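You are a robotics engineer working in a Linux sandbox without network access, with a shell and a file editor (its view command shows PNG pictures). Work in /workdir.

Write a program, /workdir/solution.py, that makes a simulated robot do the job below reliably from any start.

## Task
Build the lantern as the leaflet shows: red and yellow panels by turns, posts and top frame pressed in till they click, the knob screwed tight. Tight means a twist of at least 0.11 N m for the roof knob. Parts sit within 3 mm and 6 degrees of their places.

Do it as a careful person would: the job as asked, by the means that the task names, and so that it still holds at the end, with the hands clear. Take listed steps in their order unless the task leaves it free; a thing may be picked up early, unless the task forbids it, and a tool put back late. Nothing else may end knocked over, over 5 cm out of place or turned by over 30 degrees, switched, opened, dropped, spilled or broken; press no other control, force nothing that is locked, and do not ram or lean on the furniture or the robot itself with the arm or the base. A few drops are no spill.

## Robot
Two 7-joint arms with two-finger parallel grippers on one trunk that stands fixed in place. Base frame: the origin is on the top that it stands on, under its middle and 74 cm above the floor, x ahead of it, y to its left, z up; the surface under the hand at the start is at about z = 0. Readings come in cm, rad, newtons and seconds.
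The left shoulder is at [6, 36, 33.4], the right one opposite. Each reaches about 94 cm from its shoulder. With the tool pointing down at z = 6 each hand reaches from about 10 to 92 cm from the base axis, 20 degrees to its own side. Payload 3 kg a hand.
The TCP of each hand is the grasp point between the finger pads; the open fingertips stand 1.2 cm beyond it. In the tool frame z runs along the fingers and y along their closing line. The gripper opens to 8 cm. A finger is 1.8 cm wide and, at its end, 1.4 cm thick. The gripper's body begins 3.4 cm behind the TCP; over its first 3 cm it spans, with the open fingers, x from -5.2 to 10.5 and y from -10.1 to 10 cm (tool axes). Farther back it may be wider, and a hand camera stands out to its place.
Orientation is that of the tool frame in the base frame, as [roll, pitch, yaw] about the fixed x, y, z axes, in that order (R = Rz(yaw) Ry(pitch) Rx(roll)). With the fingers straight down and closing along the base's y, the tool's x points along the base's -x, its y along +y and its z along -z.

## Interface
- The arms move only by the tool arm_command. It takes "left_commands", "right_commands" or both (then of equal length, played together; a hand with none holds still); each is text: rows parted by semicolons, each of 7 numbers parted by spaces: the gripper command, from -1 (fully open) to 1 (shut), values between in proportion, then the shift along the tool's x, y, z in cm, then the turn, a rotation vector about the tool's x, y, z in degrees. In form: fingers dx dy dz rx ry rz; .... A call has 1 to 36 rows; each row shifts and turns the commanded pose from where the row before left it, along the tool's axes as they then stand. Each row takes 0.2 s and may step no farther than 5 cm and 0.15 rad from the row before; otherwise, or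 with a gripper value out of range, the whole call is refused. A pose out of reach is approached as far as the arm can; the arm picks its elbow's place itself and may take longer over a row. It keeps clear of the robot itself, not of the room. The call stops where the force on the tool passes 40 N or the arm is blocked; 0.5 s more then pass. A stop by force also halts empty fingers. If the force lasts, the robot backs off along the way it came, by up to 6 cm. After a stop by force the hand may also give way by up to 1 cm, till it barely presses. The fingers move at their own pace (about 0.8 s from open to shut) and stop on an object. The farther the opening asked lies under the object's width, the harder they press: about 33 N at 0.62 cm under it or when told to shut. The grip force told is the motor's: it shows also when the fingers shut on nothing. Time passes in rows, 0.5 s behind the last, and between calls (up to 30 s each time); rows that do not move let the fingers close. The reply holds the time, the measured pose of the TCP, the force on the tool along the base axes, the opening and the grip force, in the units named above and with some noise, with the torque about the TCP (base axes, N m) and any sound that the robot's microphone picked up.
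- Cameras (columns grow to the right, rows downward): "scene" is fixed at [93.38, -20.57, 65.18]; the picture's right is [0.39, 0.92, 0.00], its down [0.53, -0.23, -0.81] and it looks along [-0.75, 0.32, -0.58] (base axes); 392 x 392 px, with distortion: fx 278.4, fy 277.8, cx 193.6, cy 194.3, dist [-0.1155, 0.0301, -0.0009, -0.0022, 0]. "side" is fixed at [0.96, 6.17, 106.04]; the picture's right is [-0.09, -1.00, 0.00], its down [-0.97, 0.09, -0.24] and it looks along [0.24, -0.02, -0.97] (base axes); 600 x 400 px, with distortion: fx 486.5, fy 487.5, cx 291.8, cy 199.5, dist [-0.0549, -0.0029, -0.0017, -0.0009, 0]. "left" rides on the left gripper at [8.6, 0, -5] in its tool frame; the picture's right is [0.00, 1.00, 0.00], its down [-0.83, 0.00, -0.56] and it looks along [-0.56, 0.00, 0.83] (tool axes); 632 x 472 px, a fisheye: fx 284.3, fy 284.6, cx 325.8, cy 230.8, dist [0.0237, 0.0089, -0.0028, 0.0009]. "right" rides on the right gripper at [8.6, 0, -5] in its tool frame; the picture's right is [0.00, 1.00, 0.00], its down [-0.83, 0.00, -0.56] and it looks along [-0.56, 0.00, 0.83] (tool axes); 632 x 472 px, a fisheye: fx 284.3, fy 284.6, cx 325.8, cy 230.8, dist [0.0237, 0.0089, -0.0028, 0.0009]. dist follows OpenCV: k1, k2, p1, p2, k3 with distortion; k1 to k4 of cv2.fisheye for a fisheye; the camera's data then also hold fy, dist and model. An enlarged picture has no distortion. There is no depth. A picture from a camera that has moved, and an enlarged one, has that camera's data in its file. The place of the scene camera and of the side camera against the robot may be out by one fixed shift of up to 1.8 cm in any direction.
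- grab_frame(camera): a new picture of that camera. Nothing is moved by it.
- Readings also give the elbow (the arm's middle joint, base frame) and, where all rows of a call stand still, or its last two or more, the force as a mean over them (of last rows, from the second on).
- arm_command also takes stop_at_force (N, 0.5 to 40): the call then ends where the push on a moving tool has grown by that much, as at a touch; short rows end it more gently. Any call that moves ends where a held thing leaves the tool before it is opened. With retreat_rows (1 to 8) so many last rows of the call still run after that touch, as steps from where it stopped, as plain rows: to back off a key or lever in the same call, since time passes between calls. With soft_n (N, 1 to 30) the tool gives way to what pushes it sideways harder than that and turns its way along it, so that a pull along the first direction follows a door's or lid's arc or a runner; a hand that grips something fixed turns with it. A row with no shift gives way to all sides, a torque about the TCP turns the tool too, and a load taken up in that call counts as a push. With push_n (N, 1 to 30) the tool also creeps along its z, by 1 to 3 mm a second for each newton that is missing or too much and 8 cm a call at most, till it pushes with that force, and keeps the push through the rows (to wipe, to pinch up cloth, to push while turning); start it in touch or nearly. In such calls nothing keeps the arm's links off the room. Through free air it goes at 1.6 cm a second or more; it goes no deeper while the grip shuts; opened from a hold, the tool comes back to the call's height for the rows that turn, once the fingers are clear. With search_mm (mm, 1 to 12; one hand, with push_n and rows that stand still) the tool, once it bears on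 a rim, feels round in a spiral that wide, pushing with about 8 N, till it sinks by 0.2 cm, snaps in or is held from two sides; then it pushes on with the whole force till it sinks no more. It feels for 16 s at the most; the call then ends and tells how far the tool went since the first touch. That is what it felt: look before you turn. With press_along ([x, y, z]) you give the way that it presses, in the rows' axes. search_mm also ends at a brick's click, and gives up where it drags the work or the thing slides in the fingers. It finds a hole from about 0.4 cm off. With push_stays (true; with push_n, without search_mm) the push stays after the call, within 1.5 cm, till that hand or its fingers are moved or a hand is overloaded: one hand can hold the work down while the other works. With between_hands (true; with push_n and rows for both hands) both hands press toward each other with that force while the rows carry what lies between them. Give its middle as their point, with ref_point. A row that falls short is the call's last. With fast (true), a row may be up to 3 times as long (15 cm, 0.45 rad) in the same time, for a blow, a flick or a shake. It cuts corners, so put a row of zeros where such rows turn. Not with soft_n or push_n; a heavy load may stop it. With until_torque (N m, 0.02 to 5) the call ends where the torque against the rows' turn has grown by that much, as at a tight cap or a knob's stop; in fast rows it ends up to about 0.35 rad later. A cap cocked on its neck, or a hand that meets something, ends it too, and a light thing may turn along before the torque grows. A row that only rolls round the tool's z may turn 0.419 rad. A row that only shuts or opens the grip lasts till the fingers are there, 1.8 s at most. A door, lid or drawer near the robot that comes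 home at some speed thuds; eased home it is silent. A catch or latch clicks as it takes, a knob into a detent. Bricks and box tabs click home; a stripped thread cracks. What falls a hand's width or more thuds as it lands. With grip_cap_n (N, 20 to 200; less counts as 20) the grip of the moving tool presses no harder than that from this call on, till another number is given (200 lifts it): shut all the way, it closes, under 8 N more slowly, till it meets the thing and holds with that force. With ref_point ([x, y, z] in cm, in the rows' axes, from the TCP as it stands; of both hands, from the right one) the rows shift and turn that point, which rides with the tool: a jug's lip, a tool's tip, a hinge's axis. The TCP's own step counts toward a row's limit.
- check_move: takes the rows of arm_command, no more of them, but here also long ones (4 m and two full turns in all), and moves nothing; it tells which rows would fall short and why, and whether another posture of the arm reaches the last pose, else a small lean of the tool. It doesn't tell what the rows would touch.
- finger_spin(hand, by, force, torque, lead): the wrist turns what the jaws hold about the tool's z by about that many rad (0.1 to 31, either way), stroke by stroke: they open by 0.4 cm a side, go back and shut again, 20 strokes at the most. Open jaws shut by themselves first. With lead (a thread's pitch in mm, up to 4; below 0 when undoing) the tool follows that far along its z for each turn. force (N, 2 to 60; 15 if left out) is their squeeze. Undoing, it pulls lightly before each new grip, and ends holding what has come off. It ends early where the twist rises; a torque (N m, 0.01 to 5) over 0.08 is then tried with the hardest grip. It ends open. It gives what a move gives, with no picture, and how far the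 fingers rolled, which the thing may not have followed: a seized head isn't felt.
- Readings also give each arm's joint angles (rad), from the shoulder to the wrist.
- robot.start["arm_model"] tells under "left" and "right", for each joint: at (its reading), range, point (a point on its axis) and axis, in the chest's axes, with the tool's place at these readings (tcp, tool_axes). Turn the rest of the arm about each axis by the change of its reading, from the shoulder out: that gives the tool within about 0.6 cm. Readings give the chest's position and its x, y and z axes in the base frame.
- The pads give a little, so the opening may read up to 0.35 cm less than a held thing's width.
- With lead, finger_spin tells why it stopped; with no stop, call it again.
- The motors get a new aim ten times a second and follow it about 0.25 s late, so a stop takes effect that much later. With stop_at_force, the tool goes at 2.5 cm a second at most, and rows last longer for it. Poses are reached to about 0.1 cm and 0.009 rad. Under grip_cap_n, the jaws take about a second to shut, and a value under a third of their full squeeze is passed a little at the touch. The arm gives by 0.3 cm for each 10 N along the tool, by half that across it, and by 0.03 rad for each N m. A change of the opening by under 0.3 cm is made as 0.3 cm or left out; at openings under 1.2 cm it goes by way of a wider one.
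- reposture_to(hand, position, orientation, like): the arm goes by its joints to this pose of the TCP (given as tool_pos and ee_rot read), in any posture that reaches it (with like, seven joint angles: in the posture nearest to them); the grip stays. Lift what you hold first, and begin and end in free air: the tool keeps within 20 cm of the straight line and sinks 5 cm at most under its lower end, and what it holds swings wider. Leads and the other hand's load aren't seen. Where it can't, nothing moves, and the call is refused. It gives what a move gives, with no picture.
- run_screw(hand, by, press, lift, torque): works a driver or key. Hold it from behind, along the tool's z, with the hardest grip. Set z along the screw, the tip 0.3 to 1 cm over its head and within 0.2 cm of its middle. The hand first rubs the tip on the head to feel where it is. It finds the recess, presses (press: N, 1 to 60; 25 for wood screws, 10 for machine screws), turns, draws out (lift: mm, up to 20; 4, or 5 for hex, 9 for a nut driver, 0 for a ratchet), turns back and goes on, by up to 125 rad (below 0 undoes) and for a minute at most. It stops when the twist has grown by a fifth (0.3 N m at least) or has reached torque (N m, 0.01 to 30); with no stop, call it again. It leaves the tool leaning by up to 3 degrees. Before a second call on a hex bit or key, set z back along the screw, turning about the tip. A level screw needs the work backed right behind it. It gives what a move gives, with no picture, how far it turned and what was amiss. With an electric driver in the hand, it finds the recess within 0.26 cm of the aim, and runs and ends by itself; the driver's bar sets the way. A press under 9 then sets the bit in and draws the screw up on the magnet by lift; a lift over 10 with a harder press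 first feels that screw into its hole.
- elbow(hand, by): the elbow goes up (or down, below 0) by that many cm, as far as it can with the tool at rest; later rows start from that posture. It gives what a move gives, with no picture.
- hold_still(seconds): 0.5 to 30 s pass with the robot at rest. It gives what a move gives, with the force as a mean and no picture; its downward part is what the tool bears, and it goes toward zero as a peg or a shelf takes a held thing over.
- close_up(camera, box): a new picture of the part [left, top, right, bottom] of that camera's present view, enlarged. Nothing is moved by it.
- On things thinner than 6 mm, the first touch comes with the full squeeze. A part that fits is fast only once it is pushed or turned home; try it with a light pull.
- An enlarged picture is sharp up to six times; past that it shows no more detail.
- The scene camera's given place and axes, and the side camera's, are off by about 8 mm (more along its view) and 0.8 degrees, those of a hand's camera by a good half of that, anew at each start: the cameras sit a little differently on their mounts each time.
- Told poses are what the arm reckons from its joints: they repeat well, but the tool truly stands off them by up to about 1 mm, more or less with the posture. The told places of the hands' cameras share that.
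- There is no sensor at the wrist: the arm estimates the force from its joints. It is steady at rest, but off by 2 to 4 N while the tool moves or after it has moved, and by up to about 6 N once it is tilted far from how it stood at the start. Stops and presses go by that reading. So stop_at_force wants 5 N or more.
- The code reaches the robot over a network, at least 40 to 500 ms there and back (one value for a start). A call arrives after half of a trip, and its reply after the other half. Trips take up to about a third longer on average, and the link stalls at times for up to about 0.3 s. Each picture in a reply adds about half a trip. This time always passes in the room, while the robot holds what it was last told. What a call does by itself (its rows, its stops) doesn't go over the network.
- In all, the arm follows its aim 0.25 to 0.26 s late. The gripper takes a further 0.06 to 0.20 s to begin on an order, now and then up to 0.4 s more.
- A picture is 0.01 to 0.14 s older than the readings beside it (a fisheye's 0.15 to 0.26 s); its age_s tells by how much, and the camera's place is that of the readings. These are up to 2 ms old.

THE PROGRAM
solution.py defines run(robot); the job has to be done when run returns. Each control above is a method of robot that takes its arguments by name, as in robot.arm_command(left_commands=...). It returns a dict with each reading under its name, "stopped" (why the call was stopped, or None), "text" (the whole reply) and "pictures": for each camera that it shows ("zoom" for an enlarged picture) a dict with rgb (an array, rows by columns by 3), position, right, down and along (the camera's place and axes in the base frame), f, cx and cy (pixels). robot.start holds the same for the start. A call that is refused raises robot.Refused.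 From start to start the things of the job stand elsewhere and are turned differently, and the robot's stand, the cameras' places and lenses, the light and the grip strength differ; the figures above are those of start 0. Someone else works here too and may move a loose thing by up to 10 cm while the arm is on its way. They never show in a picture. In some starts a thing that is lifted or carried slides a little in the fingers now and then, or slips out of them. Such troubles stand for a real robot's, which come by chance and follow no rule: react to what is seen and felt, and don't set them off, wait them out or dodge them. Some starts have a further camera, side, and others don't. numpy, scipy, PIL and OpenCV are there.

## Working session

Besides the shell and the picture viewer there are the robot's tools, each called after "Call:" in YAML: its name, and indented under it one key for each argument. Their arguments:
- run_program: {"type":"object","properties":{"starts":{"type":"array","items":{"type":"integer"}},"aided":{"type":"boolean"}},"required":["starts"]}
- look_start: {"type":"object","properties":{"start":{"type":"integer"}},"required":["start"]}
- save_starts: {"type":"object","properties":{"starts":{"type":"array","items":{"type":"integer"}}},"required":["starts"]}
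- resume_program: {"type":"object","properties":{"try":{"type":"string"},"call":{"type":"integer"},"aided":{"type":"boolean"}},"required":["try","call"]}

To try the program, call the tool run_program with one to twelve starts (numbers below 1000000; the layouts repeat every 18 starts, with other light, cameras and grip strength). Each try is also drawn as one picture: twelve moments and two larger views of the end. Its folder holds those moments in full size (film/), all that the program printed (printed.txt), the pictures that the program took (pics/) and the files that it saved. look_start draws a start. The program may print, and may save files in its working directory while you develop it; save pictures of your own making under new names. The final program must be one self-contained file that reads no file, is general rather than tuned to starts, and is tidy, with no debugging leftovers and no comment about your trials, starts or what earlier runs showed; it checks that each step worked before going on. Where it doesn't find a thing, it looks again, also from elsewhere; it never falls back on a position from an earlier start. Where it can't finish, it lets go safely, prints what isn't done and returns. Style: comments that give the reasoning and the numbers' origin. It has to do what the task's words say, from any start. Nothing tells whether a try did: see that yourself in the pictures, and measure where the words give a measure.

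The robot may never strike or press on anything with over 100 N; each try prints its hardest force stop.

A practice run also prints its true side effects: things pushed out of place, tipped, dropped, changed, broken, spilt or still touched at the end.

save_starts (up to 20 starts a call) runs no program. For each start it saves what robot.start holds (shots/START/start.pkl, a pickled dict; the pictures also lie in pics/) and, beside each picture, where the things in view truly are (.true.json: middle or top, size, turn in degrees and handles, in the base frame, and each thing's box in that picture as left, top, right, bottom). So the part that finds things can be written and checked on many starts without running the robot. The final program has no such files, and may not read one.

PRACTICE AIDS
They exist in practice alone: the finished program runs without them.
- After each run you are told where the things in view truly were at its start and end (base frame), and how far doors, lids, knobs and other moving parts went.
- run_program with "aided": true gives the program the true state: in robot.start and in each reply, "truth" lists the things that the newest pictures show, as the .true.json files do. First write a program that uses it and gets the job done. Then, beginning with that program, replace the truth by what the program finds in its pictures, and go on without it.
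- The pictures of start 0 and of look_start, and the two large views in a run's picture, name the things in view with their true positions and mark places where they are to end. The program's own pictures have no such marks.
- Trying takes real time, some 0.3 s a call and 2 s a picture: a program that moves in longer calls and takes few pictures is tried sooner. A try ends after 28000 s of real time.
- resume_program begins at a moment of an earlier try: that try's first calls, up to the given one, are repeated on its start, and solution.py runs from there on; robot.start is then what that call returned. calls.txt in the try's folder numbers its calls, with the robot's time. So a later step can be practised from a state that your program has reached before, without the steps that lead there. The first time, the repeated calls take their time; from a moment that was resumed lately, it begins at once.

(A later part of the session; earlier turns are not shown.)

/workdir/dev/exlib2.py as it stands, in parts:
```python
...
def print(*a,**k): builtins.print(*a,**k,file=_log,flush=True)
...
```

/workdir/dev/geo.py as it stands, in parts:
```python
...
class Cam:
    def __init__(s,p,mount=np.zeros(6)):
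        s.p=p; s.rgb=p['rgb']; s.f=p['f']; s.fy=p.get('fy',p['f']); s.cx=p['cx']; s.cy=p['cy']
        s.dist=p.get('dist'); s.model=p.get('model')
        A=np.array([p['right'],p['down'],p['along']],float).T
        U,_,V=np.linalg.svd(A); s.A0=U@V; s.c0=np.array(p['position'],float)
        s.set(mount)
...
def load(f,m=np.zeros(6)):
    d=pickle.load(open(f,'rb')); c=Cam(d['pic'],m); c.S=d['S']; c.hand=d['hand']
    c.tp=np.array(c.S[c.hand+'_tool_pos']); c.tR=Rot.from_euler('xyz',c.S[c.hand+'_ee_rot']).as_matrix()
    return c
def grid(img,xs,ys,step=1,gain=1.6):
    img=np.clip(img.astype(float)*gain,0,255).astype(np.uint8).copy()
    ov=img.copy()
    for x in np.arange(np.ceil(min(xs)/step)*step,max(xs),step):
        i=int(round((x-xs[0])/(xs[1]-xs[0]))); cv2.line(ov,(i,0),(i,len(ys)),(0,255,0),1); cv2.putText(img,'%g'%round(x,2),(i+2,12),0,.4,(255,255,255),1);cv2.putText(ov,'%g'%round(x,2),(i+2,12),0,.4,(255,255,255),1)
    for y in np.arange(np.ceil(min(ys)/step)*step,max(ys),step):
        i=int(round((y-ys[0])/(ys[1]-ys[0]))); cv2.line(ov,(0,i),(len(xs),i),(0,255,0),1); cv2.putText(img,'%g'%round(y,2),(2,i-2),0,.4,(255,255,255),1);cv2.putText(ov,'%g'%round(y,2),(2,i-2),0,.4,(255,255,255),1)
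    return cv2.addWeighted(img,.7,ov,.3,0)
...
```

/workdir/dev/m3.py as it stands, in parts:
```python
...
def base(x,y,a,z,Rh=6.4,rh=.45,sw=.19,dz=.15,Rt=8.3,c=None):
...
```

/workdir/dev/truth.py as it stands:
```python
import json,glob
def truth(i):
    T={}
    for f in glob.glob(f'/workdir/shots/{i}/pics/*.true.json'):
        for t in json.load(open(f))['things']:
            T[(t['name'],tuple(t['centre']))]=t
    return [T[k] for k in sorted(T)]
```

```bash
mkdir -p /workdir/src; cd /workdir; cat > src/1_geometry.py <<'E'
"""Builds the hexagonal lantern in the leaflet's order.

    holder, candle, six posts, three red panels, three yellow panels, top frame, roof, knob

Every part goes through the same cycle: find it, measure it from close by, choose an arm and a grip
that suit both the pick and the place, measure it again in the fingers, lower it by feel and check
that it sits. A part that no single grip can bring home is first set down where a better grip is
possible. All seeing is done with the two hand cameras, which are calibrated on the lantern's base.

Lengths are in cm, angles in degrees unless said otherwise, and poses are 4 x 4 matrices.
"""
import itertools
from collections import namedtuple

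import cv2
import numpy as np
from scipy.spatial.transform import Rotation

RANDOM = np.random.default_rng(0)
UP = np.array([0.0, 0.0, 1.0])
inverse = np.linalg.inv


# ------------------------------------------------------------------------------------------------
# Poses
# ------------------------------------------------------------------------------------------------

def shift(x=0.0, y=0.0, z=0.0):
    pose = np.eye(4)
    pose[:3, 3] = x, y, z
    return pose


def turn(axis, degrees):
    """A turn about the axis "x", "y" or "z"."""
    i, j = {"x": (1, 2), "y": (2, 0), "z": (0, 1)}[axis]
    cos, sin = np.cos(np.radians(degrees)), np.sin(np.radians(degrees))
    pose = np.eye(4)
    pose[i, i], pose[i, j], pose[j, i], pose[j, j] = cos, -sin, sin, cos
    return pose


def apply(pose, points):
    """Points carried by one pose, or by each of a stack of poses."""
    return points @ np.swapaxes(pose[..., :3, :3], -1, -2) + pose[..., None, :3, 3]


def nudged(pose, step):
    """The pose shifted by step[:3] and turned about its own origin by step[3:] (rad), both in the
    outer frame's axes. A stack of steps gives a stack of poses."""
    step = np.asarray(step, float)
    out = np.broadcast_to(pose, step.shape[:-1] + (4, 4)).copy()
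    out[..., :3, :3] = Rotation.from_rotvec(step[..., 3:]).as_matrix() @ pose[:3, :3]
    out[..., :3, 3] += step[..., :3]
    return out


def step_between(start, end):
    """The step with which `nudged` turns one pose into the other."""
    rotation = Rotation.from_matrix(end[:3, :3] @ start[:3, :3].T)
    return np.r_[end[:3, 3] - start[:3, 3], rotation.as_rotvec()]


def spread(across, up, tilt, yaw):
    """Standard deviations of a step: horizontal and vertical in cm, tilt and yaw in degrees."""
    return np.r_[across, across, up, np.radians([tilt, tilt, yaw])]


def length(vectors):
    return np.linalg.norm(vectors, axis=-1)


def unit(vectors):
    return vectors / (length(vectors)[..., None] + 1e-12)


def angle_between(a, b):
    return np.degrees(np.arccos(np.clip(unit(a) @ unit(b), -1, 1)))


def heading(vector):
    return np.degrees(np.arctan2(vector[1], vector[0]))


def wrapped(degrees, period=360):
    return (degrees + period / 2) % period - period / 2


def circle(radius, height, count, phase=0.0):
    angles = np.radians(phase + np.arange(count) * 360 / count)
    return np.c_[radius * np.cos(angles), radius * np.sin(angles), np.full(count, float(height))]


def lattice(xs, ys, zs):
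    return np.array(list(itertools.product(xs, ys, zs)), float)


def balls(points, radius):
    """Spheres as rows of x, y, z, radius. Obstacles and things that block a view are made of them."""
    return np.c_[points, np.full(len(points), radius)]


def moved_balls(pose, spheres):
    return np.c_[apply(pose, spheres[:, :3]), spheres[:, 3]]


NO_BALLS = np.zeros((0, 4))

E
cat > src/2_vision.py <<'E'

# ------------------------------------------------------------------------------------------------
# Pictures, and fitting a part's edges to them
# ------------------------------------------------------------------------------------------------

class View:
    """One picture of a hand camera, whole (fisheye) or enlarged (pinhole)."""

    def __init__(self, picture, mount):
        self.picture = picture
        # The blur takes out the grain; the offset keeps colour ratios sane in black places.
        self.rgb = cv2.GaussianBlur(picture["rgb"].astype(np.float32), (0, 0), 1.0) + 4
        axes = np.array([picture["right"], picture["down"], picture["along"]]).T
        self.told = shift(*picture["position"])
        self.told[:3, :3] = Rotation.from_matrix(axes).as_matrix()
        self.remount(mount)

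    def remount(self, mount):
        """`mount` is the step from the told to the true camera pose, in the camera's own axes."""
        self.pose = self.told @ nudged(np.eye(4), mount)
        self.eye = self.pose[:3, 3]

    def pixels(self, local):
        """Where points given in the camera's frame show in the picture."""
        p = self.picture
        if p.get("model") == "fisheye":
            off_axis = np.hypot(local[..., 0], local[..., 1]) + 1e-9
            theta = np.arctan2(off_axis, local[..., 2])
            scale = theta * np.polyval([*p["dist"][::-1], 1], theta ** 2) / off_axis
        else:
            scale = 1 / np.maximum(local[..., 2], 1e-3)
        return np.stack([p["cx"] + p["f"] * local[..., 0] * scale,
                         p["cy"] + p.get("fy", p["f"]) * local[..., 1] * scale], -1)

    def project(self, points):
        return self.pixels((points - self.eye) @ self.pose[:3, :3])

    def inside(self, pixels, border=4):
        size = np.array(self.rgb.shape[1::-1])
        return np.all((pixels > border) & (pixels < size - border), axis=-1)


def sample(image, pixels):
    """Interpolated values at a 2-D array of pixels."""
    pixels = pixels.astype(np.float32)
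    return cv2.remap(image, pixels[..., 0], pixels[..., 1], cv2.INTER_LINEAR,
                     borderMode=cv2.BORDER_REPLICATE)


def hidden(eye, points, spheres):
    """Which points lie behind one of the spheres, as seen from the eye."""
    rays, centres = points - eye, spheres[:, :3] - eye
    along = unit(rays) @ centres.T
    missed_by = (centres ** 2).sum(1) - along ** 2
    in_front = (along > 0) & (along < length(rays)[:, None] - spheres[:, 3])
    return (in_front & (missed_by < spheres[:, 3] ** 2)).any(1)


# Points on a model's edges, the edge's direction there, the way across it, and the weights of
# red, green and blue whose sum rises that way.
Edges = namedtuple("Edges", "points along across contrast")

# Weights for the contrasts that occur. Each uses the colour that the inner side lacks the most.
OFF_GOLD = (-0.5, -0.5, 1.0)
OFF_RED = (-1.0, 1.0, 0.0)          # also off the red-brown wood
OFF_WARM = (-1.0, 0.0, 1.0)
OFF_DARK = (0.4, 0.4, 0.2)
ONTO_RED = (1.0, -1.0, 0.0)


def edges(points, along, across, contrast):
    return Edges(points, *(np.broadcast_to(np.asarray(v, float), points.shape)
                           for v in (along, across, contrast)))


def joined(parts):
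    return Edges(*(np.vstack(column) for column in zip(*parts)))


def chosen(parts, keep):
    return Edges(*(column[keep] for column in parts))


def moved_edges(pose, parts):
    axes = pose[:3, :3].T
    return Edges(apply(pose, parts.points), parts.along @ axes, parts.across @ axes, parts.contrast)


def ring(radius, height, contrast, count=16):
    out = circle(1, 0, count)
    return edges(circle(radius, height, count), np.cross(UP, out), out, contrast)


def line(start, end, across, contrast, count=8):
    start, end = np.array(start, float), np.array(end, float)
    return edges(np.linspace(start, end, count), unit(end - start), across, contrast)


def sixfold(*parts):
    return joined([moved_edges(turn("z", 60 * k), part) for k in range(6) for part in parts])


def silhouette(profile, eye, contrast, hexagon=False):
    """The outline of a turned solid, or of a hexagonal one with corners on its x axis, as seen from
    the eye. The profile lists (radius, height) from the bottom up."""
    radii, heights = np.array(profile, float).T
    if hexagon:
        parts = [sixfold(line([0.95 * r, 0.0866 * r, h], [0.55 * r, 0.7794 * r, h], UP, contrast))
                 for r, h in profile]
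    else:
        parts = [ring(r, h, contrast, int(np.clip(24 * r, 12, 60))) for r, h in profile if r > 0.1]
        for (r0, h0), (r1, h1) in zip(profile, profile[1:]):
            # A cone's two outline generators are where a plane through the eye touches it.
            cosine = (r0 + (r1 - r0) * (eye[2] - h0) / (h1 - h0)) / (length(eye[:2]) + 1e-9)
            for side in (-1, 1) if abs(cosine) < 1 and h1 - h0 > 0.2 else ():
                around = heading(eye) + side * np.degrees(np.arccos(cosine))
                low, high = circle(r0, h0, 1, around)[0], circle(r1, h1, 1, around)[0]
                parts.append(line(0.9 * low + 0.1 * high, 0.1 * low + 0.9 * high, UP, contrast,
                                  int(np.clip(3 * (h1 - h0), 3, 24))))
    points, along, _, weights = joined(parts)
    sight = unit(points - eye)
    across = unit(np.cross(along, sight))
    depths = np.sinh(np.linspace(-6, 6, 161)) * 0.05      # dense near the edge, out to 10 cm

    def strikes(side):
        ray = (points + side * across)[:, None] + sight[:, None] * depths[:, None]
        radius = length(ray[..., :2])
        if hexagon:
            radius = (ray @ circle(1 / 0.866, 0, 6, 30).T).max(-1)
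        return (radius < np.interp(ray[..., 2], heights, radii, left=-1, right=-1)).any(1)

    # A candidate is on the outline if a ray just to one side strikes the solid and the other misses.
    ahead, behind = strikes(0.03), strikes(-0.03)
    return chosen(Edges(points, along, across * np.where(ahead, -1, 1)[:, None], weights), ahead != behind)


# step: the fitted parameters; doubt: their standard deviations; share: the part of the visible
# model edges that the pictures confirm; count: how many edge points do so.
Fit = namedtuple("Fit", "step doubt share count")

EDGE_MIN = 0.06         # the least relative colour change that counts as an edge; grain gives 0.02
EDGE_NOISE = 3.0        # px; well above the scatter, as model errors are shared by many points


def edge_responses(view, pixels, normals, contrast, reach, signed):
    """How strongly each edge shows at offsets of -reach ... reach px along its normal."""
    offsets = np.arange(-reach - 1.5, reach + 1.51, 0.5)
    track = pixels[:, None] + offsets[:, None] * normals[:, None]
    beside = (normals[:, ::-1] * [-1, 1])[:, None]
    colours = sum(sample(view.rgb, track + k * beside) for k in (-2, 0, 2))
    # Dividing by the local mean makes the response independent of the light, while a step in it
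    # stays symmetric, so that its middle is the edge.
    mean = cv2.blur(colours, (25, 1), borderType=cv2.BORDER_REPLICATE)[:, 3:-3]
    change = ((colours[:, 6:] - colours[:, :-6]) / mean * contrast[:, None]).sum(2)
    return change if signed else np.abs(change)


def fit_edges(kind, views, placing, sigma, spheres=NO_BALLS):
    """Fits the parameters of `placing(step, view)`, the kind's pose in the view's camera frame.

    `sigma` tells how far each parameter may be off. A random search over that range finds the
    basin, so that no edge is taken for its neighbour; Gauss-Newton rounds then finish."""
    count = len(sigma)

    def measure(scaled, reach):
        """Per edge point: its responses, and how far (px) one sigma of each parameter moves it."""
        responses, slopes = [], []
        for view in views:
            local = placing(scaled * sigma, view)
            model = kind.outline(inverse(local)[:3, 3])
            seen = view.inside(view.pixels(apply(local, model.points)))
            seen &= ~hidden(view.eye, apply(view.pose @ local, model.points), spheres)
            if not seen.any():
                continue
            points, along, across, contrast = chosen(model, seen)
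            pixels, ahead, outside = (view.pixels(apply(local, points + 0.01 * d))
                                      for d in (0, along, across))
            normals = unit((ahead - pixels)[:, ::-1] * [1, -1])
            normals *= np.sign(((outside - pixels) * normals).sum(1))[:, None]
            probes = np.array([placing((scaled + 0.01 * e) * sigma, view) for e in np.eye(count)])
            slopes.append(((view.pixels(apply(probes, points)) - pixels) * normals).sum(2).T / 0.01)
            responses.append(edge_responses(view, pixels, normals, contrast, reach, kind.signed))
        return (np.vstack(responses), np.vstack(slopes)) if slopes else (None, None)

    scaled, reach = np.zeros(count), 90
    failure = Fit(scaled, sigma, 0.0, 0)
    responses, slopes = measure(scaled, reach)
    if responses is None:
        return failure
    votes = np.clip(responses / (4 * EDGE_MIN) - 0.2, 0, 1).astype(np.float32)
    rows, typical = np.arange(len(votes)), np.median(length(slopes))
    elite, scatter = np.zeros((1, count)), 1.3
    for _ in range(8):
        slack = max(1.0, 0.3 * scatter * typical)
        widened = cv2.blur(cv2.dilate(votes, np.ones((1, 2 * int(slack) + 1))), (2 * int(slack) + 1, 1))
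        tries = elite[RANDOM.integers(len(elite), size=900)] + scatter * RANDOM.normal(size=(900, count))
        tries = np.vstack([elite, tries])
        columns = np.clip(np.rint(2 * (tries @ slopes.T + reach)), 0, 4 * reach).astype(int)
        scores = widened[rows, columns].mean(1) - 0.004 * (tries ** 2).sum(1)
        elite, scatter = tries[np.argsort(-scores)[:12]], scatter * 0.55
    scaled = elite[0]

    for reach in (8, 5, 4, 3):
        responses, slopes = measure(scaled, reach)
        if responses is None:
            return failure
        offsets = np.arange(-reach, reach + 0.1, 0.5)
        peak = 1 + np.argmax((responses * np.exp(-0.5 * (offsets / reach) ** 2))[:, 1:-1], 1)
        before, top, after = (responses[np.arange(len(peak)), peak + k] for k in (-1, 0, 1))
        found = offsets[peak] + 0.5 * np.clip((before - after) / (2 * (before - 2 * top + after) - 1e-9), -1, 1)
        change = np.zeros(count)
        for _ in range(6):
            error = found - slopes @ change
            weight = (top > EDGE_MIN) / (1 + (error / (0.25 * reach)) ** 2) / EDGE_NOISE ** 2
            normal = slopes.T @ (weight[:, None] * slopes) + np.eye(count)
            change = np.linalg.solve(normal, slopes.T @ (weight * found) - scaled)
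        scaled = scaled + change
    good = (top > EDGE_MIN) & (np.abs(error) < 1.5)
    return Fit(scaled * sigma, np.sqrt(np.diag(inverse(normal))) * sigma, good.mean(), int(good.sum()))


def fit_pose(kind, pose, views, sigma, spheres=NO_BALLS):
    """The kind's pose near the given one that fits the views best, and the fit itself."""
    fit = fit_edges(kind, views, lambda step, view: inverse(view.pose) @ nudged(pose, step), sigma, spheres)
    return nudged(pose, fit.step), fit

E
cat > dev/t1.py <<'E'
import sys,glob,pickle,time
exec(open('/workdir/src/1_geometry.py').read()+open('/workdir/src/2_vision.py').read())
np.set_printoptions(precision=3,suppress=True,linewidth=170)
def rundir(l): return glob.glob(f'/workdir/runs/00[89]_start{l+18}')[0]
def ld(f,m=np.zeros(6)):
    d=pickle.load(open(f,'rb')); v=View(d['pic'],m); v.S=d['S']; v.hand=d['hand']; v.truth=d.get('truth') or d['S'].get('truth')
    v.tool=shift(*v.S[v.hand+'_tool_pos']); v.tool[:3,:3]=Rotation.from_euler('xyz',v.S[v.hand+'_ee_rot']).as_matrix(); return v
def draw(v,kind,pose,gain=1.3):
    im=np.clip(v.picture['rgb']*gain,0,255).astype(np.uint8)
    e=kind.outline(apply(inverse(pose),v.eye[None])[0])
    for p in v.project(apply(pose,e.points)):
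        if abs(p).max()<5000: cv2.circle(im,tuple(int(a) for a in p*16),14,(0,255,0),-1,cv2.LINE_AA,4)
    return im
def save(ims,cols=3,scale=1,f='/workdir/view/a.png'):
    H=max(i.shape[0] for i in ims); W=max(i.shape[1] for i in ims)
    ims=[np.pad(i,((0,H-i.shape[0]),(0,W-i.shape[1]),(0,0))) for i in ims]; cols=min(cols,len(ims))
    ims+=[ims[0]*0]*(-len(ims)%cols)
    im=np.vstack([np.hstack(ims[k:k+cols]) for k in range(0,len(ims),cols)])
    cv2.imwrite(f,cv2.resize(im,None,fx=scale,fy=scale,interpolation=cv2.INTER_AREA)[...,::-1])
sys.path.insert(0,'/workdir/dev')
from truth import truth
def tpose(t): return shift(*t['centre'][:2],t['foot_top_z'][0])@turn('z',t['yaw'])
E
cat > dev/t2.py <<'E'
exec(open('/workdir/dev/t1.py').read())
class B:
    signed=True
    marks=sixfold(moved_edges(shift(6),ring(.41,2.25,OFF_DARK,12)),*[moved_edges(turn('z',30),line([5.196+s*.18,-1.9,2.25],[5.196+s*.18,1.9,2.25],[s,0,0],OFF_DARK,7)) for s in (-1,1)])
    def outline(s,eye): return s.marks
out={}
for l in range(18):
  for h in 'rl':
    vs=[ld(f'{rundir(l)}/{h}c{i}.pkl') for i in range(3)]
    T=tpose([t for t in truth(l) if t['name']=='lantern base'][0]); t0=time.time()
    per=[fit_pose(B(),T,[v],spread(.5,.6,.5,1.5)) for v in vs]
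    P=circle(6,2.25,6)
    from scipy.optimize import least_squares
    def local(q,v): return inverse(v.told@nudged(np.eye(4),q[:6]))@nudged(T,[q[6],q[7],0,0,0,q[8]])
    sg=np.r_[.6,.6,.6,.012,.012,.012,2,2,.1]
    q0=least_squares(lambda q:np.concatenate([(v.pixels(apply(local(q,v),P))-v.project(apply(p[0],P))).ravel() for v,p in zip(vs,per)]+[q/sg]),np.zeros(9)).x
    f=fit_edges(B(),vs,lambda s,v:local(q0+s,v),np.r_[.15,.15,.15,.006,.006,.006,.1,.1,.01]); q=q0+f.step
    for v in vs: v.remount(q[:6])
    T2=nudged(T,[q[6],q[7],0,0,0,q[8]])
    r=np.array([fit_pose(B(),T2,[v],spread(.1,.1,.01,.5))[1].step[:3] for v in vs])
    out[l,h]=(q[:6],T2)
    print(l,h,np.round([p[1].share for p in per],2),q,round(f.share,2),abs(r).max().round(3),round(time.time()-t0,1))
pickle.dump(out,open('/workdir/dev/cal.pkl','wb'))
E
python3 dev/t2.py
```

```text
0 r [1. 1. 1.] [-0.175 -0.298 -0.296 -0.002 -0.001  0.004  0.032  0.013 -0.008] 1.0 0.014 1.1
0 l [1. 1. 1.] [-0.053  0.311  0.187 -0.003 -0.003 -0.015 -0.048 -0.021  0.012] 0.94 0.035 0.7
1 r [1. 1. 1.] [ 0.173  0.101  0.029  0.004 -0.012  0.021 -0.125  0.08  -0.029] 0.99 0.017 0.8
1 l [0.98 0.96 0.97] [ 0.001  0.037 -0.45  -0.009 -0.018  0.018  0.015 -0.118 -0.024] 0.96 0.014 0.4
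2 r [1.   1.   0.96] [-0.334 -0.423  0.144 -0.01   0.018 -0.009  0.04  -0.047  0.013] 0.96 0.022 0.4
2 l [1.   0.94 0.96] [ 0.404 -0.292  0.058  0.002  0.01  -0.007  0.12  -0.013  0.007] 0.97 0.007 0.4
3 r [1.   1.   0.99] [ 0.125  0.053  0.635 -0.003  0.02   0.023 -0.135  0.079 -0.018] 0.82 0.047 0.9
3 l [1.   0.97 1.  ] [ 0.313  0.177  0.471 -0.003 -0.019 -0.031 -0.086 -0.18   0.019] 0.71 0.077 0.8
4 r [1. 1. 1.] [-0.261 -0.111  1.733  0.     0.005  0.004 -0.001 -0.094  0.006] 1.0 0.018 0.9
4 l [1. 1. 1.] [-0.109  0.552  0.766 -0.009  0.001  0.004  0.091  0.016  0.007] 1.0 0.026 0.7
5 r [1. 1. 1.] [-0.032  0.038 -0.155 -0.005  0.009  0.006  0.034 -0.133  0.006] 1.0 0.012 0.8
5 l [1.   0.96 1.  ] [ 0.092 -0.186 -1.182  0.003  0.001 -0.007  0.11  -0.004  0.017] 0.97 0.023 0.7
6 r [1.   1.   0.99] [ 0.432  0.082  0.769 -0.     0.009  0.028 -0.015 -0.04  -0.021] 0.81 0.058 0.8
6 l [1.   0.97 1.  ] [-0.22   0.038 -0.074 -0.004 -0.012 -0.001  0.11  -0.07  -0.004] 0.98 0.024 0.7
7 r [0.99 1.   0.95] [-0.669 -0.318  0.35  -0.003  0.001  0.007  0.001  0.044  0.003] 0.98 0.025 0.6
7 l [0.99 0.92 0.99] [-0.156  0.01   0.138 -0.     0.004  0.002 -0.07  -0.057 -0.   ] 0.97 0.012 0.5
8 r [1. 1. 1.] [-0.18  -0.316 -0.143 -0.001  0.002  0.001 -0.061 -0.009 -0.004] 1.0 0.003 0.4
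8 l [1. 1. 1.] [-0.543  0.04   0.285 -0.005  0.     0.006  0.071 -0.011 -0.005] 1.0 0.013 0.5
9 r [0.99 1.   1.  ] [-0.166 -0.275  0.08   0.008 -0.009  0.009 -0.047 -0.023 -0.006] 1.0 0.014 0.4
9 l [1.   1.   0.99] [-0.26   0.481  0.16  -0.009  0.002  0.002  0.048  0.042 -0.005] 1.0 0.016 0.4
10 r [0.99 1.   0.96] [ 0.017 -0.018  0.553  0.006  0.017  0.035 -0.055 -0.09  -0.023] 0.72 0.056 0.3
10 l [1.   0.97 1.  ] [-0.148 -0.154  0.309  0.003 -0.009 -0.014  0.049 -0.1    0.013] 0.94 0.027 0.4
11 r [1. 1. 1.] [-0.108 -0.267 -0.255 -0.005  0.007  0.     0.01   0.292 -0.004] 0.99 0.047 0.4
11 l [1.   0.97 1.  ] [-0.283 -0.158 -0.138  0.005  0.007 -0.016 -0.087  0.008  0.013] 0.98 0.041 0.4
12 r [0.99 1.   1.  ] [ 0.226  0.341  0.188 -0.009 -0.002 -0.003  0.018  0.09  -0.002] 1.0 0.019 0.4
12 l [0.99 0.91 0.96] [ 0.204  0.157 -0.019 -0.003 -0.007 -0.006 -0.119 -0.017 -0.006] 0.95 0.014 0.3
13 r [1. 1. 1.] [-0.14  -0.202  0.255  0.01  -0.006  0.024 -0.049 -0.139 -0.03 ] 1.0 0.019 0.3
13 l [1.   0.96 0.99] [-0.033  0.139 -0.129 -0.004 -0.001 -0.003  0.088 -0.061 -0.004] 0.98 0.006 0.3
14 r [1.   1.   0.99] [ 0.627 -0.724  0.824 -0.006  0.013 -0.004  0.018  0.032  0.016] 1.0 0.013 0.4
14 l [1.   0.97 1.  ] [ 0.318 -0.123  0.575 -0.002 -0.003 -0.009 -0.091  0.043  0.009] 0.98 0.024 0.3
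15 r [1. 1. 1.] [ 0.092  0.396 -0.479  0.006  0.     0.032 -0.01   0.001 -0.032] 0.98 0.04 0.3
15 l [0.95 0.91 0.99] [-0.678  0.17  -0.494  0.003 -0.004 -0.015  0.133  0.078  0.005] 0.88 0.02 0.3
16 r [1. 1. 1.] [-0.097  0.08  -0.166  0.005 -0.003  0.015  0.077  0.072 -0.002] 1.0 0.012 0.3
16 l [0.99 1.   1.  ] [-0.005  0.167  0.379 -0.009 -0.002  0.005 -0.059 -0.039 -0.007] 1.0 0.006 0.3
17 r [0.99 1.   1.  ] [-0.173 -0.207 -0.082  0.005  0.003  0.005 -0.078  0.016 -0.008] 1.0 0.027 0.3
17 l [0.98 0.95 1.  ] [-0.057  0.048 -0.129  0.006 -0.002 -0.011  0.062  0.035  0.001] 0.96 0.019 0.3
```

```bash
cd /workdir; cat >> dev/t1.py <<'E'
import os
CAL=pickle.load(open('/workdir/dev/cal.pkl','rb')) if os.path.exists('/workdir/dev/cal.pkl') else None
def sv(l,n): return ld(f'{rundir(l)}/{n}.pkl',CAL[l,n[0]][0])
def rect(v,T,xs,ys,step=2,gain=1.4):
    from geo import grid
    P=apply(T,np.stack([*np.meshgrid(xs,ys),np.zeros((len(ys),len(xs)))],-1))
    u=v.project(P).astype(np.float32)
    return grid(cv2.remap(v.picture['rgb'],u[...,0],u[...,1],cv2.INTER_CUBIC),xs,ys,step,gain)
E
cat > dev/t3.py <<'E'
exec(open('/workdir/dev/t1.py').read())
l=9
xs=np.arange(10,50,.06)
ims=[rect(sv(l,'rs1'),shift(0,0,1.2),xs,np.arange(2,-40,-.06)),rect(sv(l,'ls1'),shift(0,0,1.2),xs,np.arange(52,10,-.06))]
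m=np.load('/workdir/dev/mount16l.npy')
v=ld('/workdir/runs/011_start16/fin.pkl',m)
ims.append(rect(sv(16,'ls1'),shift(57.3,0,0)@turn('y',-65),np.arange(-5,35,.06),np.arange(22,-22,-.06)))
save(ims)
E
python3 dev/t3.py; ls runs/005_start16/*.png
```

```text
runs/005_start16/film.png
runs/005_start16/hp0.png
runs/005_start16/hp1.png
runs/005_start16/hq0.png
runs/005_start16/hq1.png
runs/005_start16/ins0.png
runs/005_start16/ins1.png
runs/005_start16/slot.png
runs/005_start16/sock.png
runs/005_start16/sp0.png
runs/005_start16/sp1.png
runs/005_start16/sp2.png
runs/005_start16/sq0.png
```

View /workdir/view/a.png

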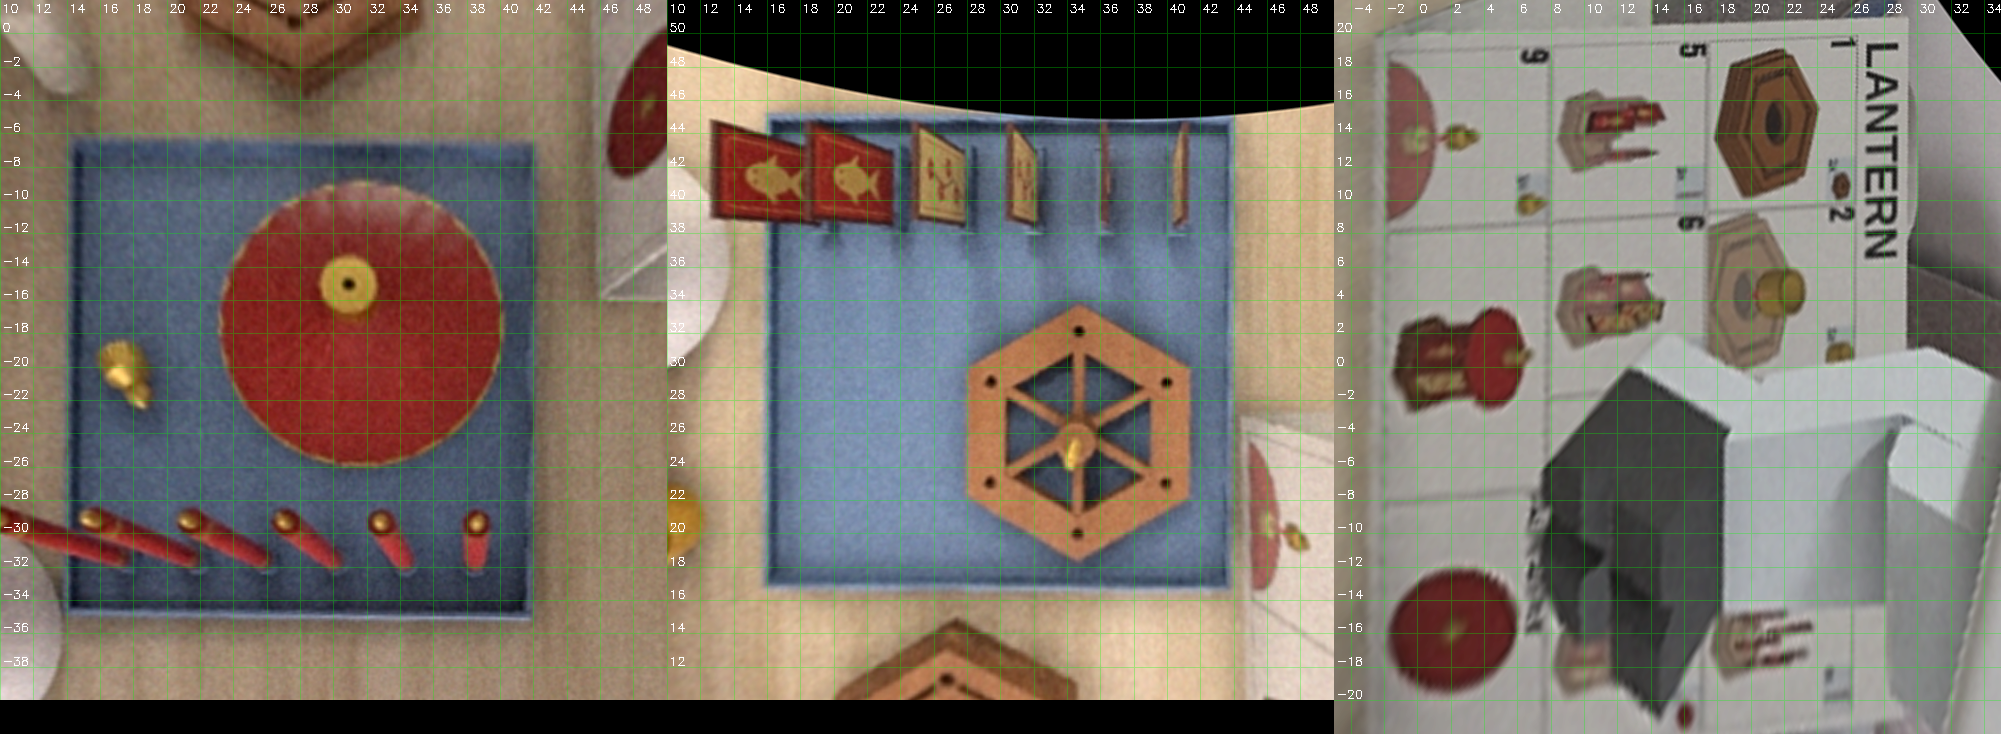

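```bash
cd /workdir; cat > dev/t3.py <<'E'
exec(open('/workdir/dev/t1.py').read())
ml=np.load('/workdir/dev/mount16l.npy'); mr=np.load('/workdir/dev/mount16r.npy')
v=ld('/workdir/runs/013_start16/s0.pkl',ml)
v2=ld('/workdir/runs/010_start16/built.pkl',ml)
ims=[rect(v2,shift(0,-10.35,0)@turn('x',90),np.arange(21,33,.025),np.arange(6,-3,-.025),1)]
v=ld('/workdir/runs/005_start16/slot.pkl',ml); ims.append(v.picture['rgb'][::2,::2]); print(v.eye)
ims.append(rect(v,shift(47.85,35.85,2.2)@turn('z',2),np.arange(-2,2,.015),np.arange(3.2,-3.2,-.015),.5))
v=ld('/workdir/runs/005_start16/sock.pkl',mr); ims.append(v.picture['rgb'][::2,::2]); print(v.eye)
ims.append(rect(v,shift(48.75,-35.5,2.0),np.arange(-2,2,.015),np.arange(2,-2,-.015),.5))
ims.append(rect(v2,shift(39.05,0,0)@turn('z',30)@shift(0,7.0,0)@turn('x',90),np.arange(-6,6,.025),np.arange(5,-2,-.025),1))
save(ims,3)
E
python3 dev/t3.py
```

```text
[43.204 22.58  22.025]
[ 41.059 -25.766  21.151]
```

View /workdir/view/a.png

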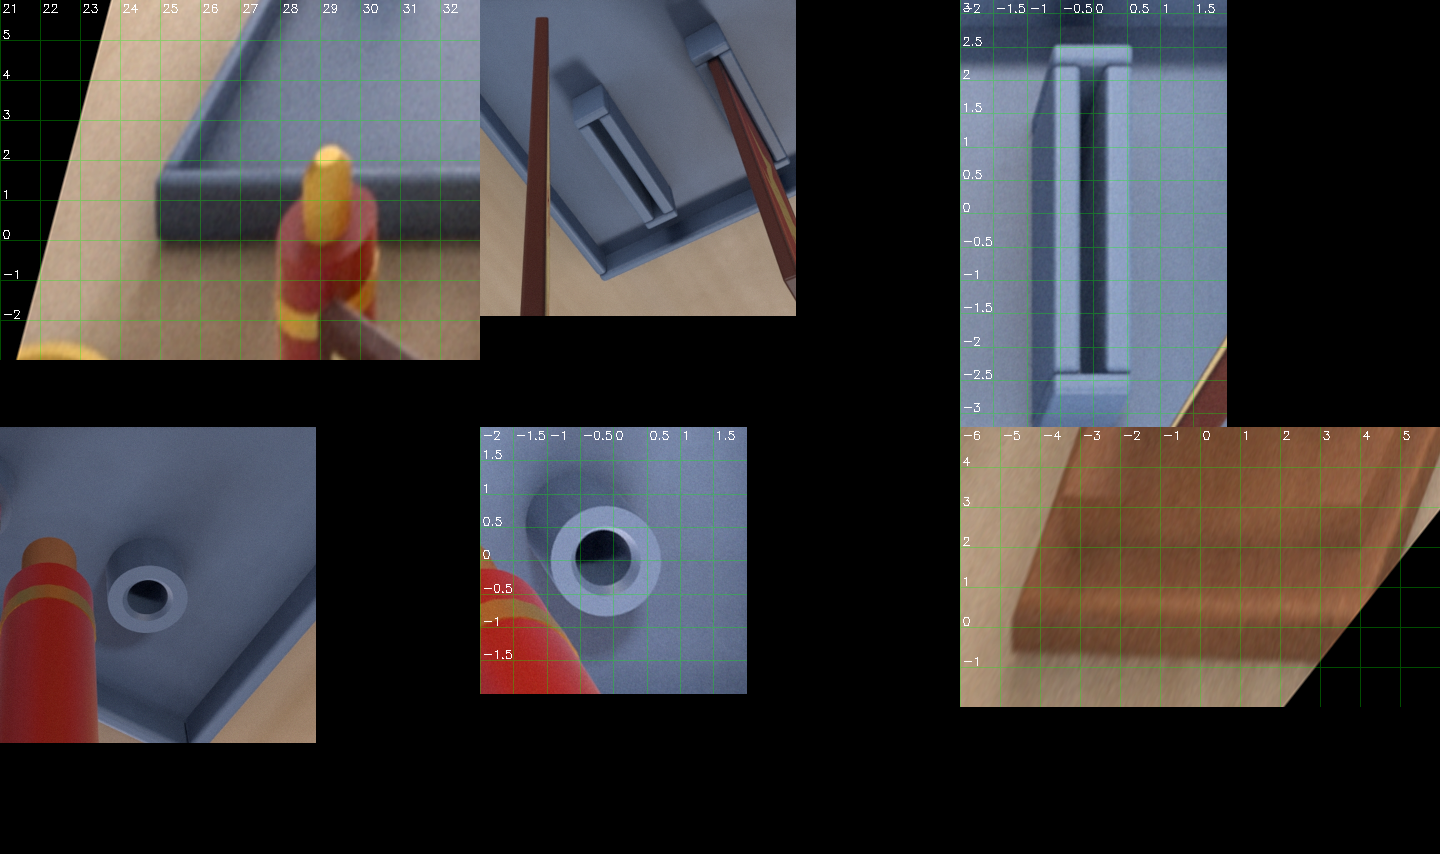

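```bash
cd /workdir; cat > dev/t4.py <<'E'
exec(open('/workdir/dev/t1.py').read())
import matplotlib
E
python3 -c "import matplotlib" 2>&1 | tail -1
cat > dev/t4.py <<'E'
exec(open('/workdir/dev/t1.py').read())
def chroma(rgb): return np.stack([np.log(rgb[...,0]/rgb[...,1]),np.log(rgb[...,2]/rgb[...,1]),np.log(rgb[...,1])],-1)
C={}
for l in range(18):
  T={}
  for t in truth(l): T.setdefault(t['name'],[]).append(t)
  for h in 'rl':
    vs=[sv(l,h+n) for n in ('s1','s2')]
    g=lattice(np.arange(5,60,2),np.arange(-60,61,2),[0]); cs=[]
    for v in vs:
        u=v.project(g); ok=v.inside(u)&(length(u-[326,231])<300)&(u[:,1]<300); cs.append(chroma(sample(v.rgb,u[None])[0][ok]))
    cs=np.vstack(cs); ref=np.median(cs,0)
    for _ in range(10): ref=np.median(cs[length((cs-ref)[:,:2])<.08],0)
    if l<6 or l==14: print(l,h,ref,[np.median(chroma(v.rgb[455:468,280:360]).reshape(-1,3),0)-ref for v in vs])
    def add(name,P):
        for v in vs:
            u=v.project(P); ok=v.inside(u)&(length(u-[326,231])<300)&(u[:,1]<300)
            if ok.mean()>.9: C.setdefault(name,[]).append(np.c_[chroma(sample(v.rgb,u[None])[0][ok])-ref,np.full(ok.sum(),l)])
    add('brown',apply(tpose(T['lantern base'][0]),circle(3.8,2.4,12)))
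    add('recess',apply(tpose(T['lantern base'][0]),circle(.8,2.0,6)))
    add('roof',apply(tpose(T['lantern roof'][0]),circle(5,1.6,12)))
    add('hub',apply(tpose(T['lantern roof'][0]),circle(.9,4.6,8)))
    for t in T['lantern post'][2:]: add('post',apply(tpose(t),lattice([0],[0],[3,5,7,9])))
    for t in T.get('candle holder',[]): add('holder',apply(tpose(t),circle(1.2,1.6,8)))
    for t in T.get('battery candle',[]): add('candle',apply(tpose(t),circle(1.0,2.5,8)))
    if h=='l':
        add('yellow',apply(tpose(T['blossom panel'][0]),lattice([-1.2,1.2],[0],[3,5,7,9])))
        add('fish',apply(tpose(T['fish panel'][0]),lattice([-1.3,1.3],[0],[3,5,7,9])))
        add('blue',apply(tpose(T['fish panel'][0]),lattice([8,12,16,20],[0,3],[0])))
    add('table',apply(tpose(T['lantern base'][0]),lattice([-5,0,5],[-11],[0])))
    add('robot',lattice([6,9],[-36 if h=='r' else 36],[10,14]))
im=np.full((900,1100,3),255,np.uint8)
col=dict(brown=(150,80,30),recess=(0,0,0),roof=(255,0,0),hub=(255,160,0),post=(255,0,255),holder=(200,180,0),candle=(0,200,200),yellow=(120,220,0),fish=(120,0,0),blue=(0,0,255),table=(150,150,150),robot=(0,100,0))
for i,(n,c) in enumerate(C.items()):
    c=np.vstack(c); print('%7s'%n,len(c),np.percentile(c[:,:3],[10,50,90],axis=0).T.round(2).tolist())
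    for p in c: cv2.circle(im,(int(400+p[0]*450),int(350-p[1]*400)),1,col[n],-1)
    cv2.putText(im,n,(10,20+20*i),0,.6,col[n],2)
for a in np.arange(-.75,1.6,.25): cv2.line(im,(int(400+a*450),0),(int(400+a*450),900),(220,220,220)); cv2.putText(im,'%g'%a,(int(400+a*450),890),0,.4,(0,0,0))
for a in np.arange(-1.25,1,.25): cv2.line(im,(0,int(350-a*400)),(1100,int(350-a*400)),(220,220,220)); cv2.putText(im,'%g'%a,(1050,int(350-a*400)),0,.4,(0,0,0))
save([im])
E
python3 dev/t4.py
```

```text
ModuleNotFoundError: No module named 'matplotlib'
0 r [ 0.127 -0.138  4.729] [array([-0.095,  0.162,  0.473], dtype=float32), array([-0.074,  0.136,  0.04 ], dtype=float32)]
0 l [ 0.154 -0.173  4.592] [array([-0.084,  0.136,  0.165], dtype=float32), array([-0.066,  0.125, -0.036], dtype=float32)]
1 r [ 0.108 -0.13   4.846] [array([-0.089,  0.16 ,  0.39 ], dtype=float32), array([-0.068,  0.139,  0.026], dtype=float32)]
1 l [ 0.114 -0.163  4.729] [array([-0.081,  0.135,  0.142], dtype=float32), array([-0.058,  0.129, -0.173], dtype=float32)]
2 r [ 0.115 -0.136  4.637] [array([-0.093,  0.179,  0.497], dtype=float32), array([-0.065,  0.143,  0.017], dtype=float32)]
2 l [ 0.147 -0.192  4.611] [array([-0.066,  0.117, -0.134], dtype=float32), array([-0.044,  0.123, -0.157], dtype=float32)]
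3 r [ 0.152 -0.14   4.698] [array([-0.092,  0.166,  0.374], dtype=float32), array([-0.057,  0.133,  0.04 ], dtype=float32)]
3 l [ 0.143 -0.181  4.777] [array([-0.061,  0.115, -0.153], dtype=float32), array([-0.051,  0.115, -0.137], dtype=float32)]
4 r [ 0.129 -0.14   4.605] [array([-0.021,  0.012,  0.113], dtype=float32), array([ 0.064,  0.024, -1.267], dtype=float32)]
4 l [ 0.129 -0.128  4.78 ] [array([-0.07 ,  0.118, -0.053], dtype=float32), array([-0.055,  0.12 , -0.171], dtype=float32)]
5 r [ 0.185 -0.186  4.845] [array([-0.093,  0.192,  0.467], dtype=float32), array([-0.071,  0.158,  0.012], dtype=float32)]
5 l [ 0.127 -0.152  4.866] [array([-0.079,  0.118,  0.072], dtype=float32), array([-0.06 ,  0.132, -0.189], dtype=float32)]
14 r [ 0.036 -0.124  4.747] [array([-0.015, -0.002,  0.394], dtype=float32), array([ 0.004,  0.066, -0.48 ], dtype=float32)]
14 l [ 0.143 -0.173  4.917] [array([-0.05 ,  0.116, -0.348], dtype=float32), array([ 0.12 , -0.159, -0.503], dtype=float32)]
  brown 720 [[0.23, 0.25, 0.27], [-0.19, -0.16, -0.12], [-0.56, -0.45, -0.36]]
 recess 378 [[-0.01, 0.09, 0.15], [0.04, 0.09, 0.13], [-1.55, -1.35, -0.99]]
   roof 600 [[0.1, 0.86, 0.98], [0.05, 0.09, 0.17], [-1.28, -1.07, -0.04]]
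    hub 408 [[0.04, 0.11, 0.13], [-0.62, -0.57, -0.06], [-0.33, -0.16, 0.3]]
   post 552 [[0.29, 0.67, 0.97], [-0.06, 0.27, 0.4], [-1.45, -1.09, -0.66]]
 candle 432 [[-0.06, -0.05, -0.03], [0.02, 0.05, 0.08], [-0.1, 0.12, 0.27]]
  table 186 [[-0.0, 0.01, 0.02], [-0.04, -0.01, 0.0], [-0.12, 0.0, 0.08]]
  robot 144 [[-0.08, -0.07, -0.06], [0.12, 0.14, 0.16], [-0.02, 0.06, 0.15]]
 holder 392 [[0.13, 0.28, 0.39], [-1.95, -1.24, -0.61], [-0.93, -0.66, -0.21]]
 yellow 288 [[-0.04, 0.06, 0.12], [-0.25, -0.17, 0.25], [-0.76, -0.46, -0.28]]
   fish 288 [[0.67, 0.87, 1.09], [-0.12, 0.0, 0.1], [-1.67, -1.45, -1.21]]
   blue 288 [[-0.3, -0.29, -0.27], [0.37, 0.38, 0.39], [-0.32, -0.25, -0.18]]
```

View /workdir/view/a.png

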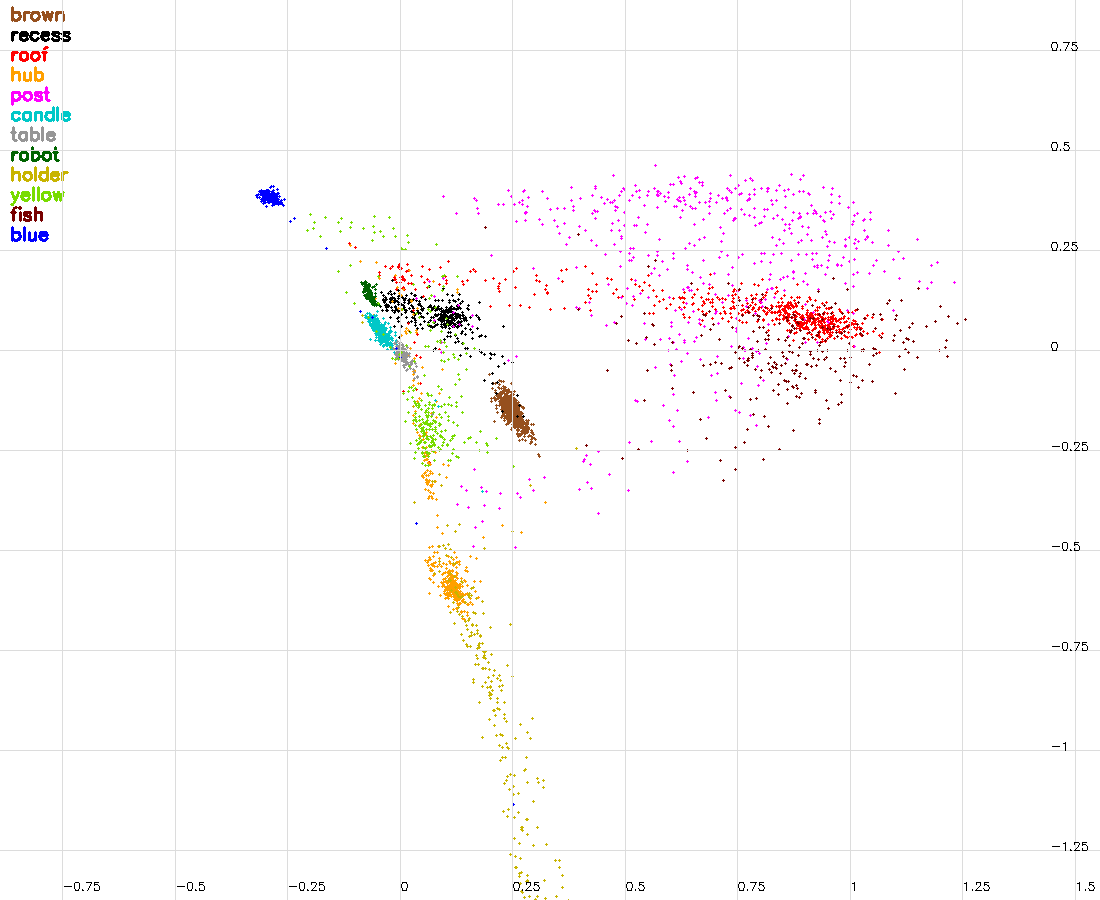

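```bash
cd /workdir; cat > dev/t3.py <<'E'
exec(open('/workdir/dev/t1.py').read())
ml=np.load('/workdir/dev/mount16l.npy'); mr=np.load('/workdir/dev/mount16r.npy')
def side(f,o,w,z0,z1,res=.02,dz=0):
    v=ld(f'/workdir/runs/{f}.pkl'); v.remount(ml if v.hand=='left' else mr)
    a=heading(np.array(o)-v.eye[:2]); print(f,v.eye.round(1))
    return rect(v,shift(*o,dz)@turn('z',a-90)@turn('x',90),np.arange(-w,w,res),np.arange(z1,z0,-res),.5 if w<3 else 1,1.2)
import glob
print([f.split('/')[-1] for f in sorted(glob.glob('/workdir/runs/004_start16/*.pkl'))])
ims=[side('004_start16/post1',[48.75,-35.5],1.3,-.5,13.5,dz=.18),side('004_start16/candle0',[14.7,24.1],2.5,-1,8,.013),side('013_start16/s0',[38.95,0.05],9,10,26,.023)]
W=np.hstack([np.pad(i,((0,700-i.shape[0]),(0,5),(0,0))) for i in ims]); save([W])
v=ld('/workdir/runs/004_start16/post1.pkl'); q=v.S['right_joint angles']; s=1
T=shift(6,-36,33.4)@turn('z',s*np.degrees(q[0]))@turn('y',np.degrees(q[1]))@turn('z',s*np.degrees(q[2]))@shift(8.25,0,31.6)@turn('y',np.degrees(q[3]))@shift(-8.25,0,38.4)@turn('z',s*np.degrees(q[4]))@turn('y',np.degrees(q[5]))@shift(-8.8)@turn('z',s*np.degrees(q[6]))@shift(0,0,20.7)
print(inverse(T)@v.tool)
E
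python3 dev/t3.py
```

```text
['candle0.pkl', 'frame0.pkl', 'frame1.pkl', 'frame2.pkl', 'frame3.pkl', 'holder0.pkl', 'holder1.pkl', 'knob0.pkl', 'knob1.pkl', 'lcal0.pkl', 'lcal1.pkl', 'lcal2.pkl', 'lcal3.pkl', 'lcal4.pkl', 'lcal5.pkl', 'panel0.pkl', 'panel1.pkl', 'panel2.pkl', 'post0.pkl', 'post1.pkl', 'post2.pkl', 'rcal0.pkl', 'rcal1.pkl', 'rcal2.pkl', 'rcal3.pkl', 'rcal4.pkl', 'rcal5.pkl', 'roof0.pkl', 'roof1.pkl', 'roof2.pkl', 'roof3.pkl']
004_start16/post1 [ 49.1 -27.4  21.2]
004_start16/candle0 [34.6 13.7 20.9]
013_start16/s0 [39.2 23.8 21.4]
[[ 1.    -0.002 -0.001 -0.056]
 [ 0.002  1.     0.     0.012]
 [ 0.001 -0.     1.     0.003]
 [ 0.     0.     0.     1.   ]]
```

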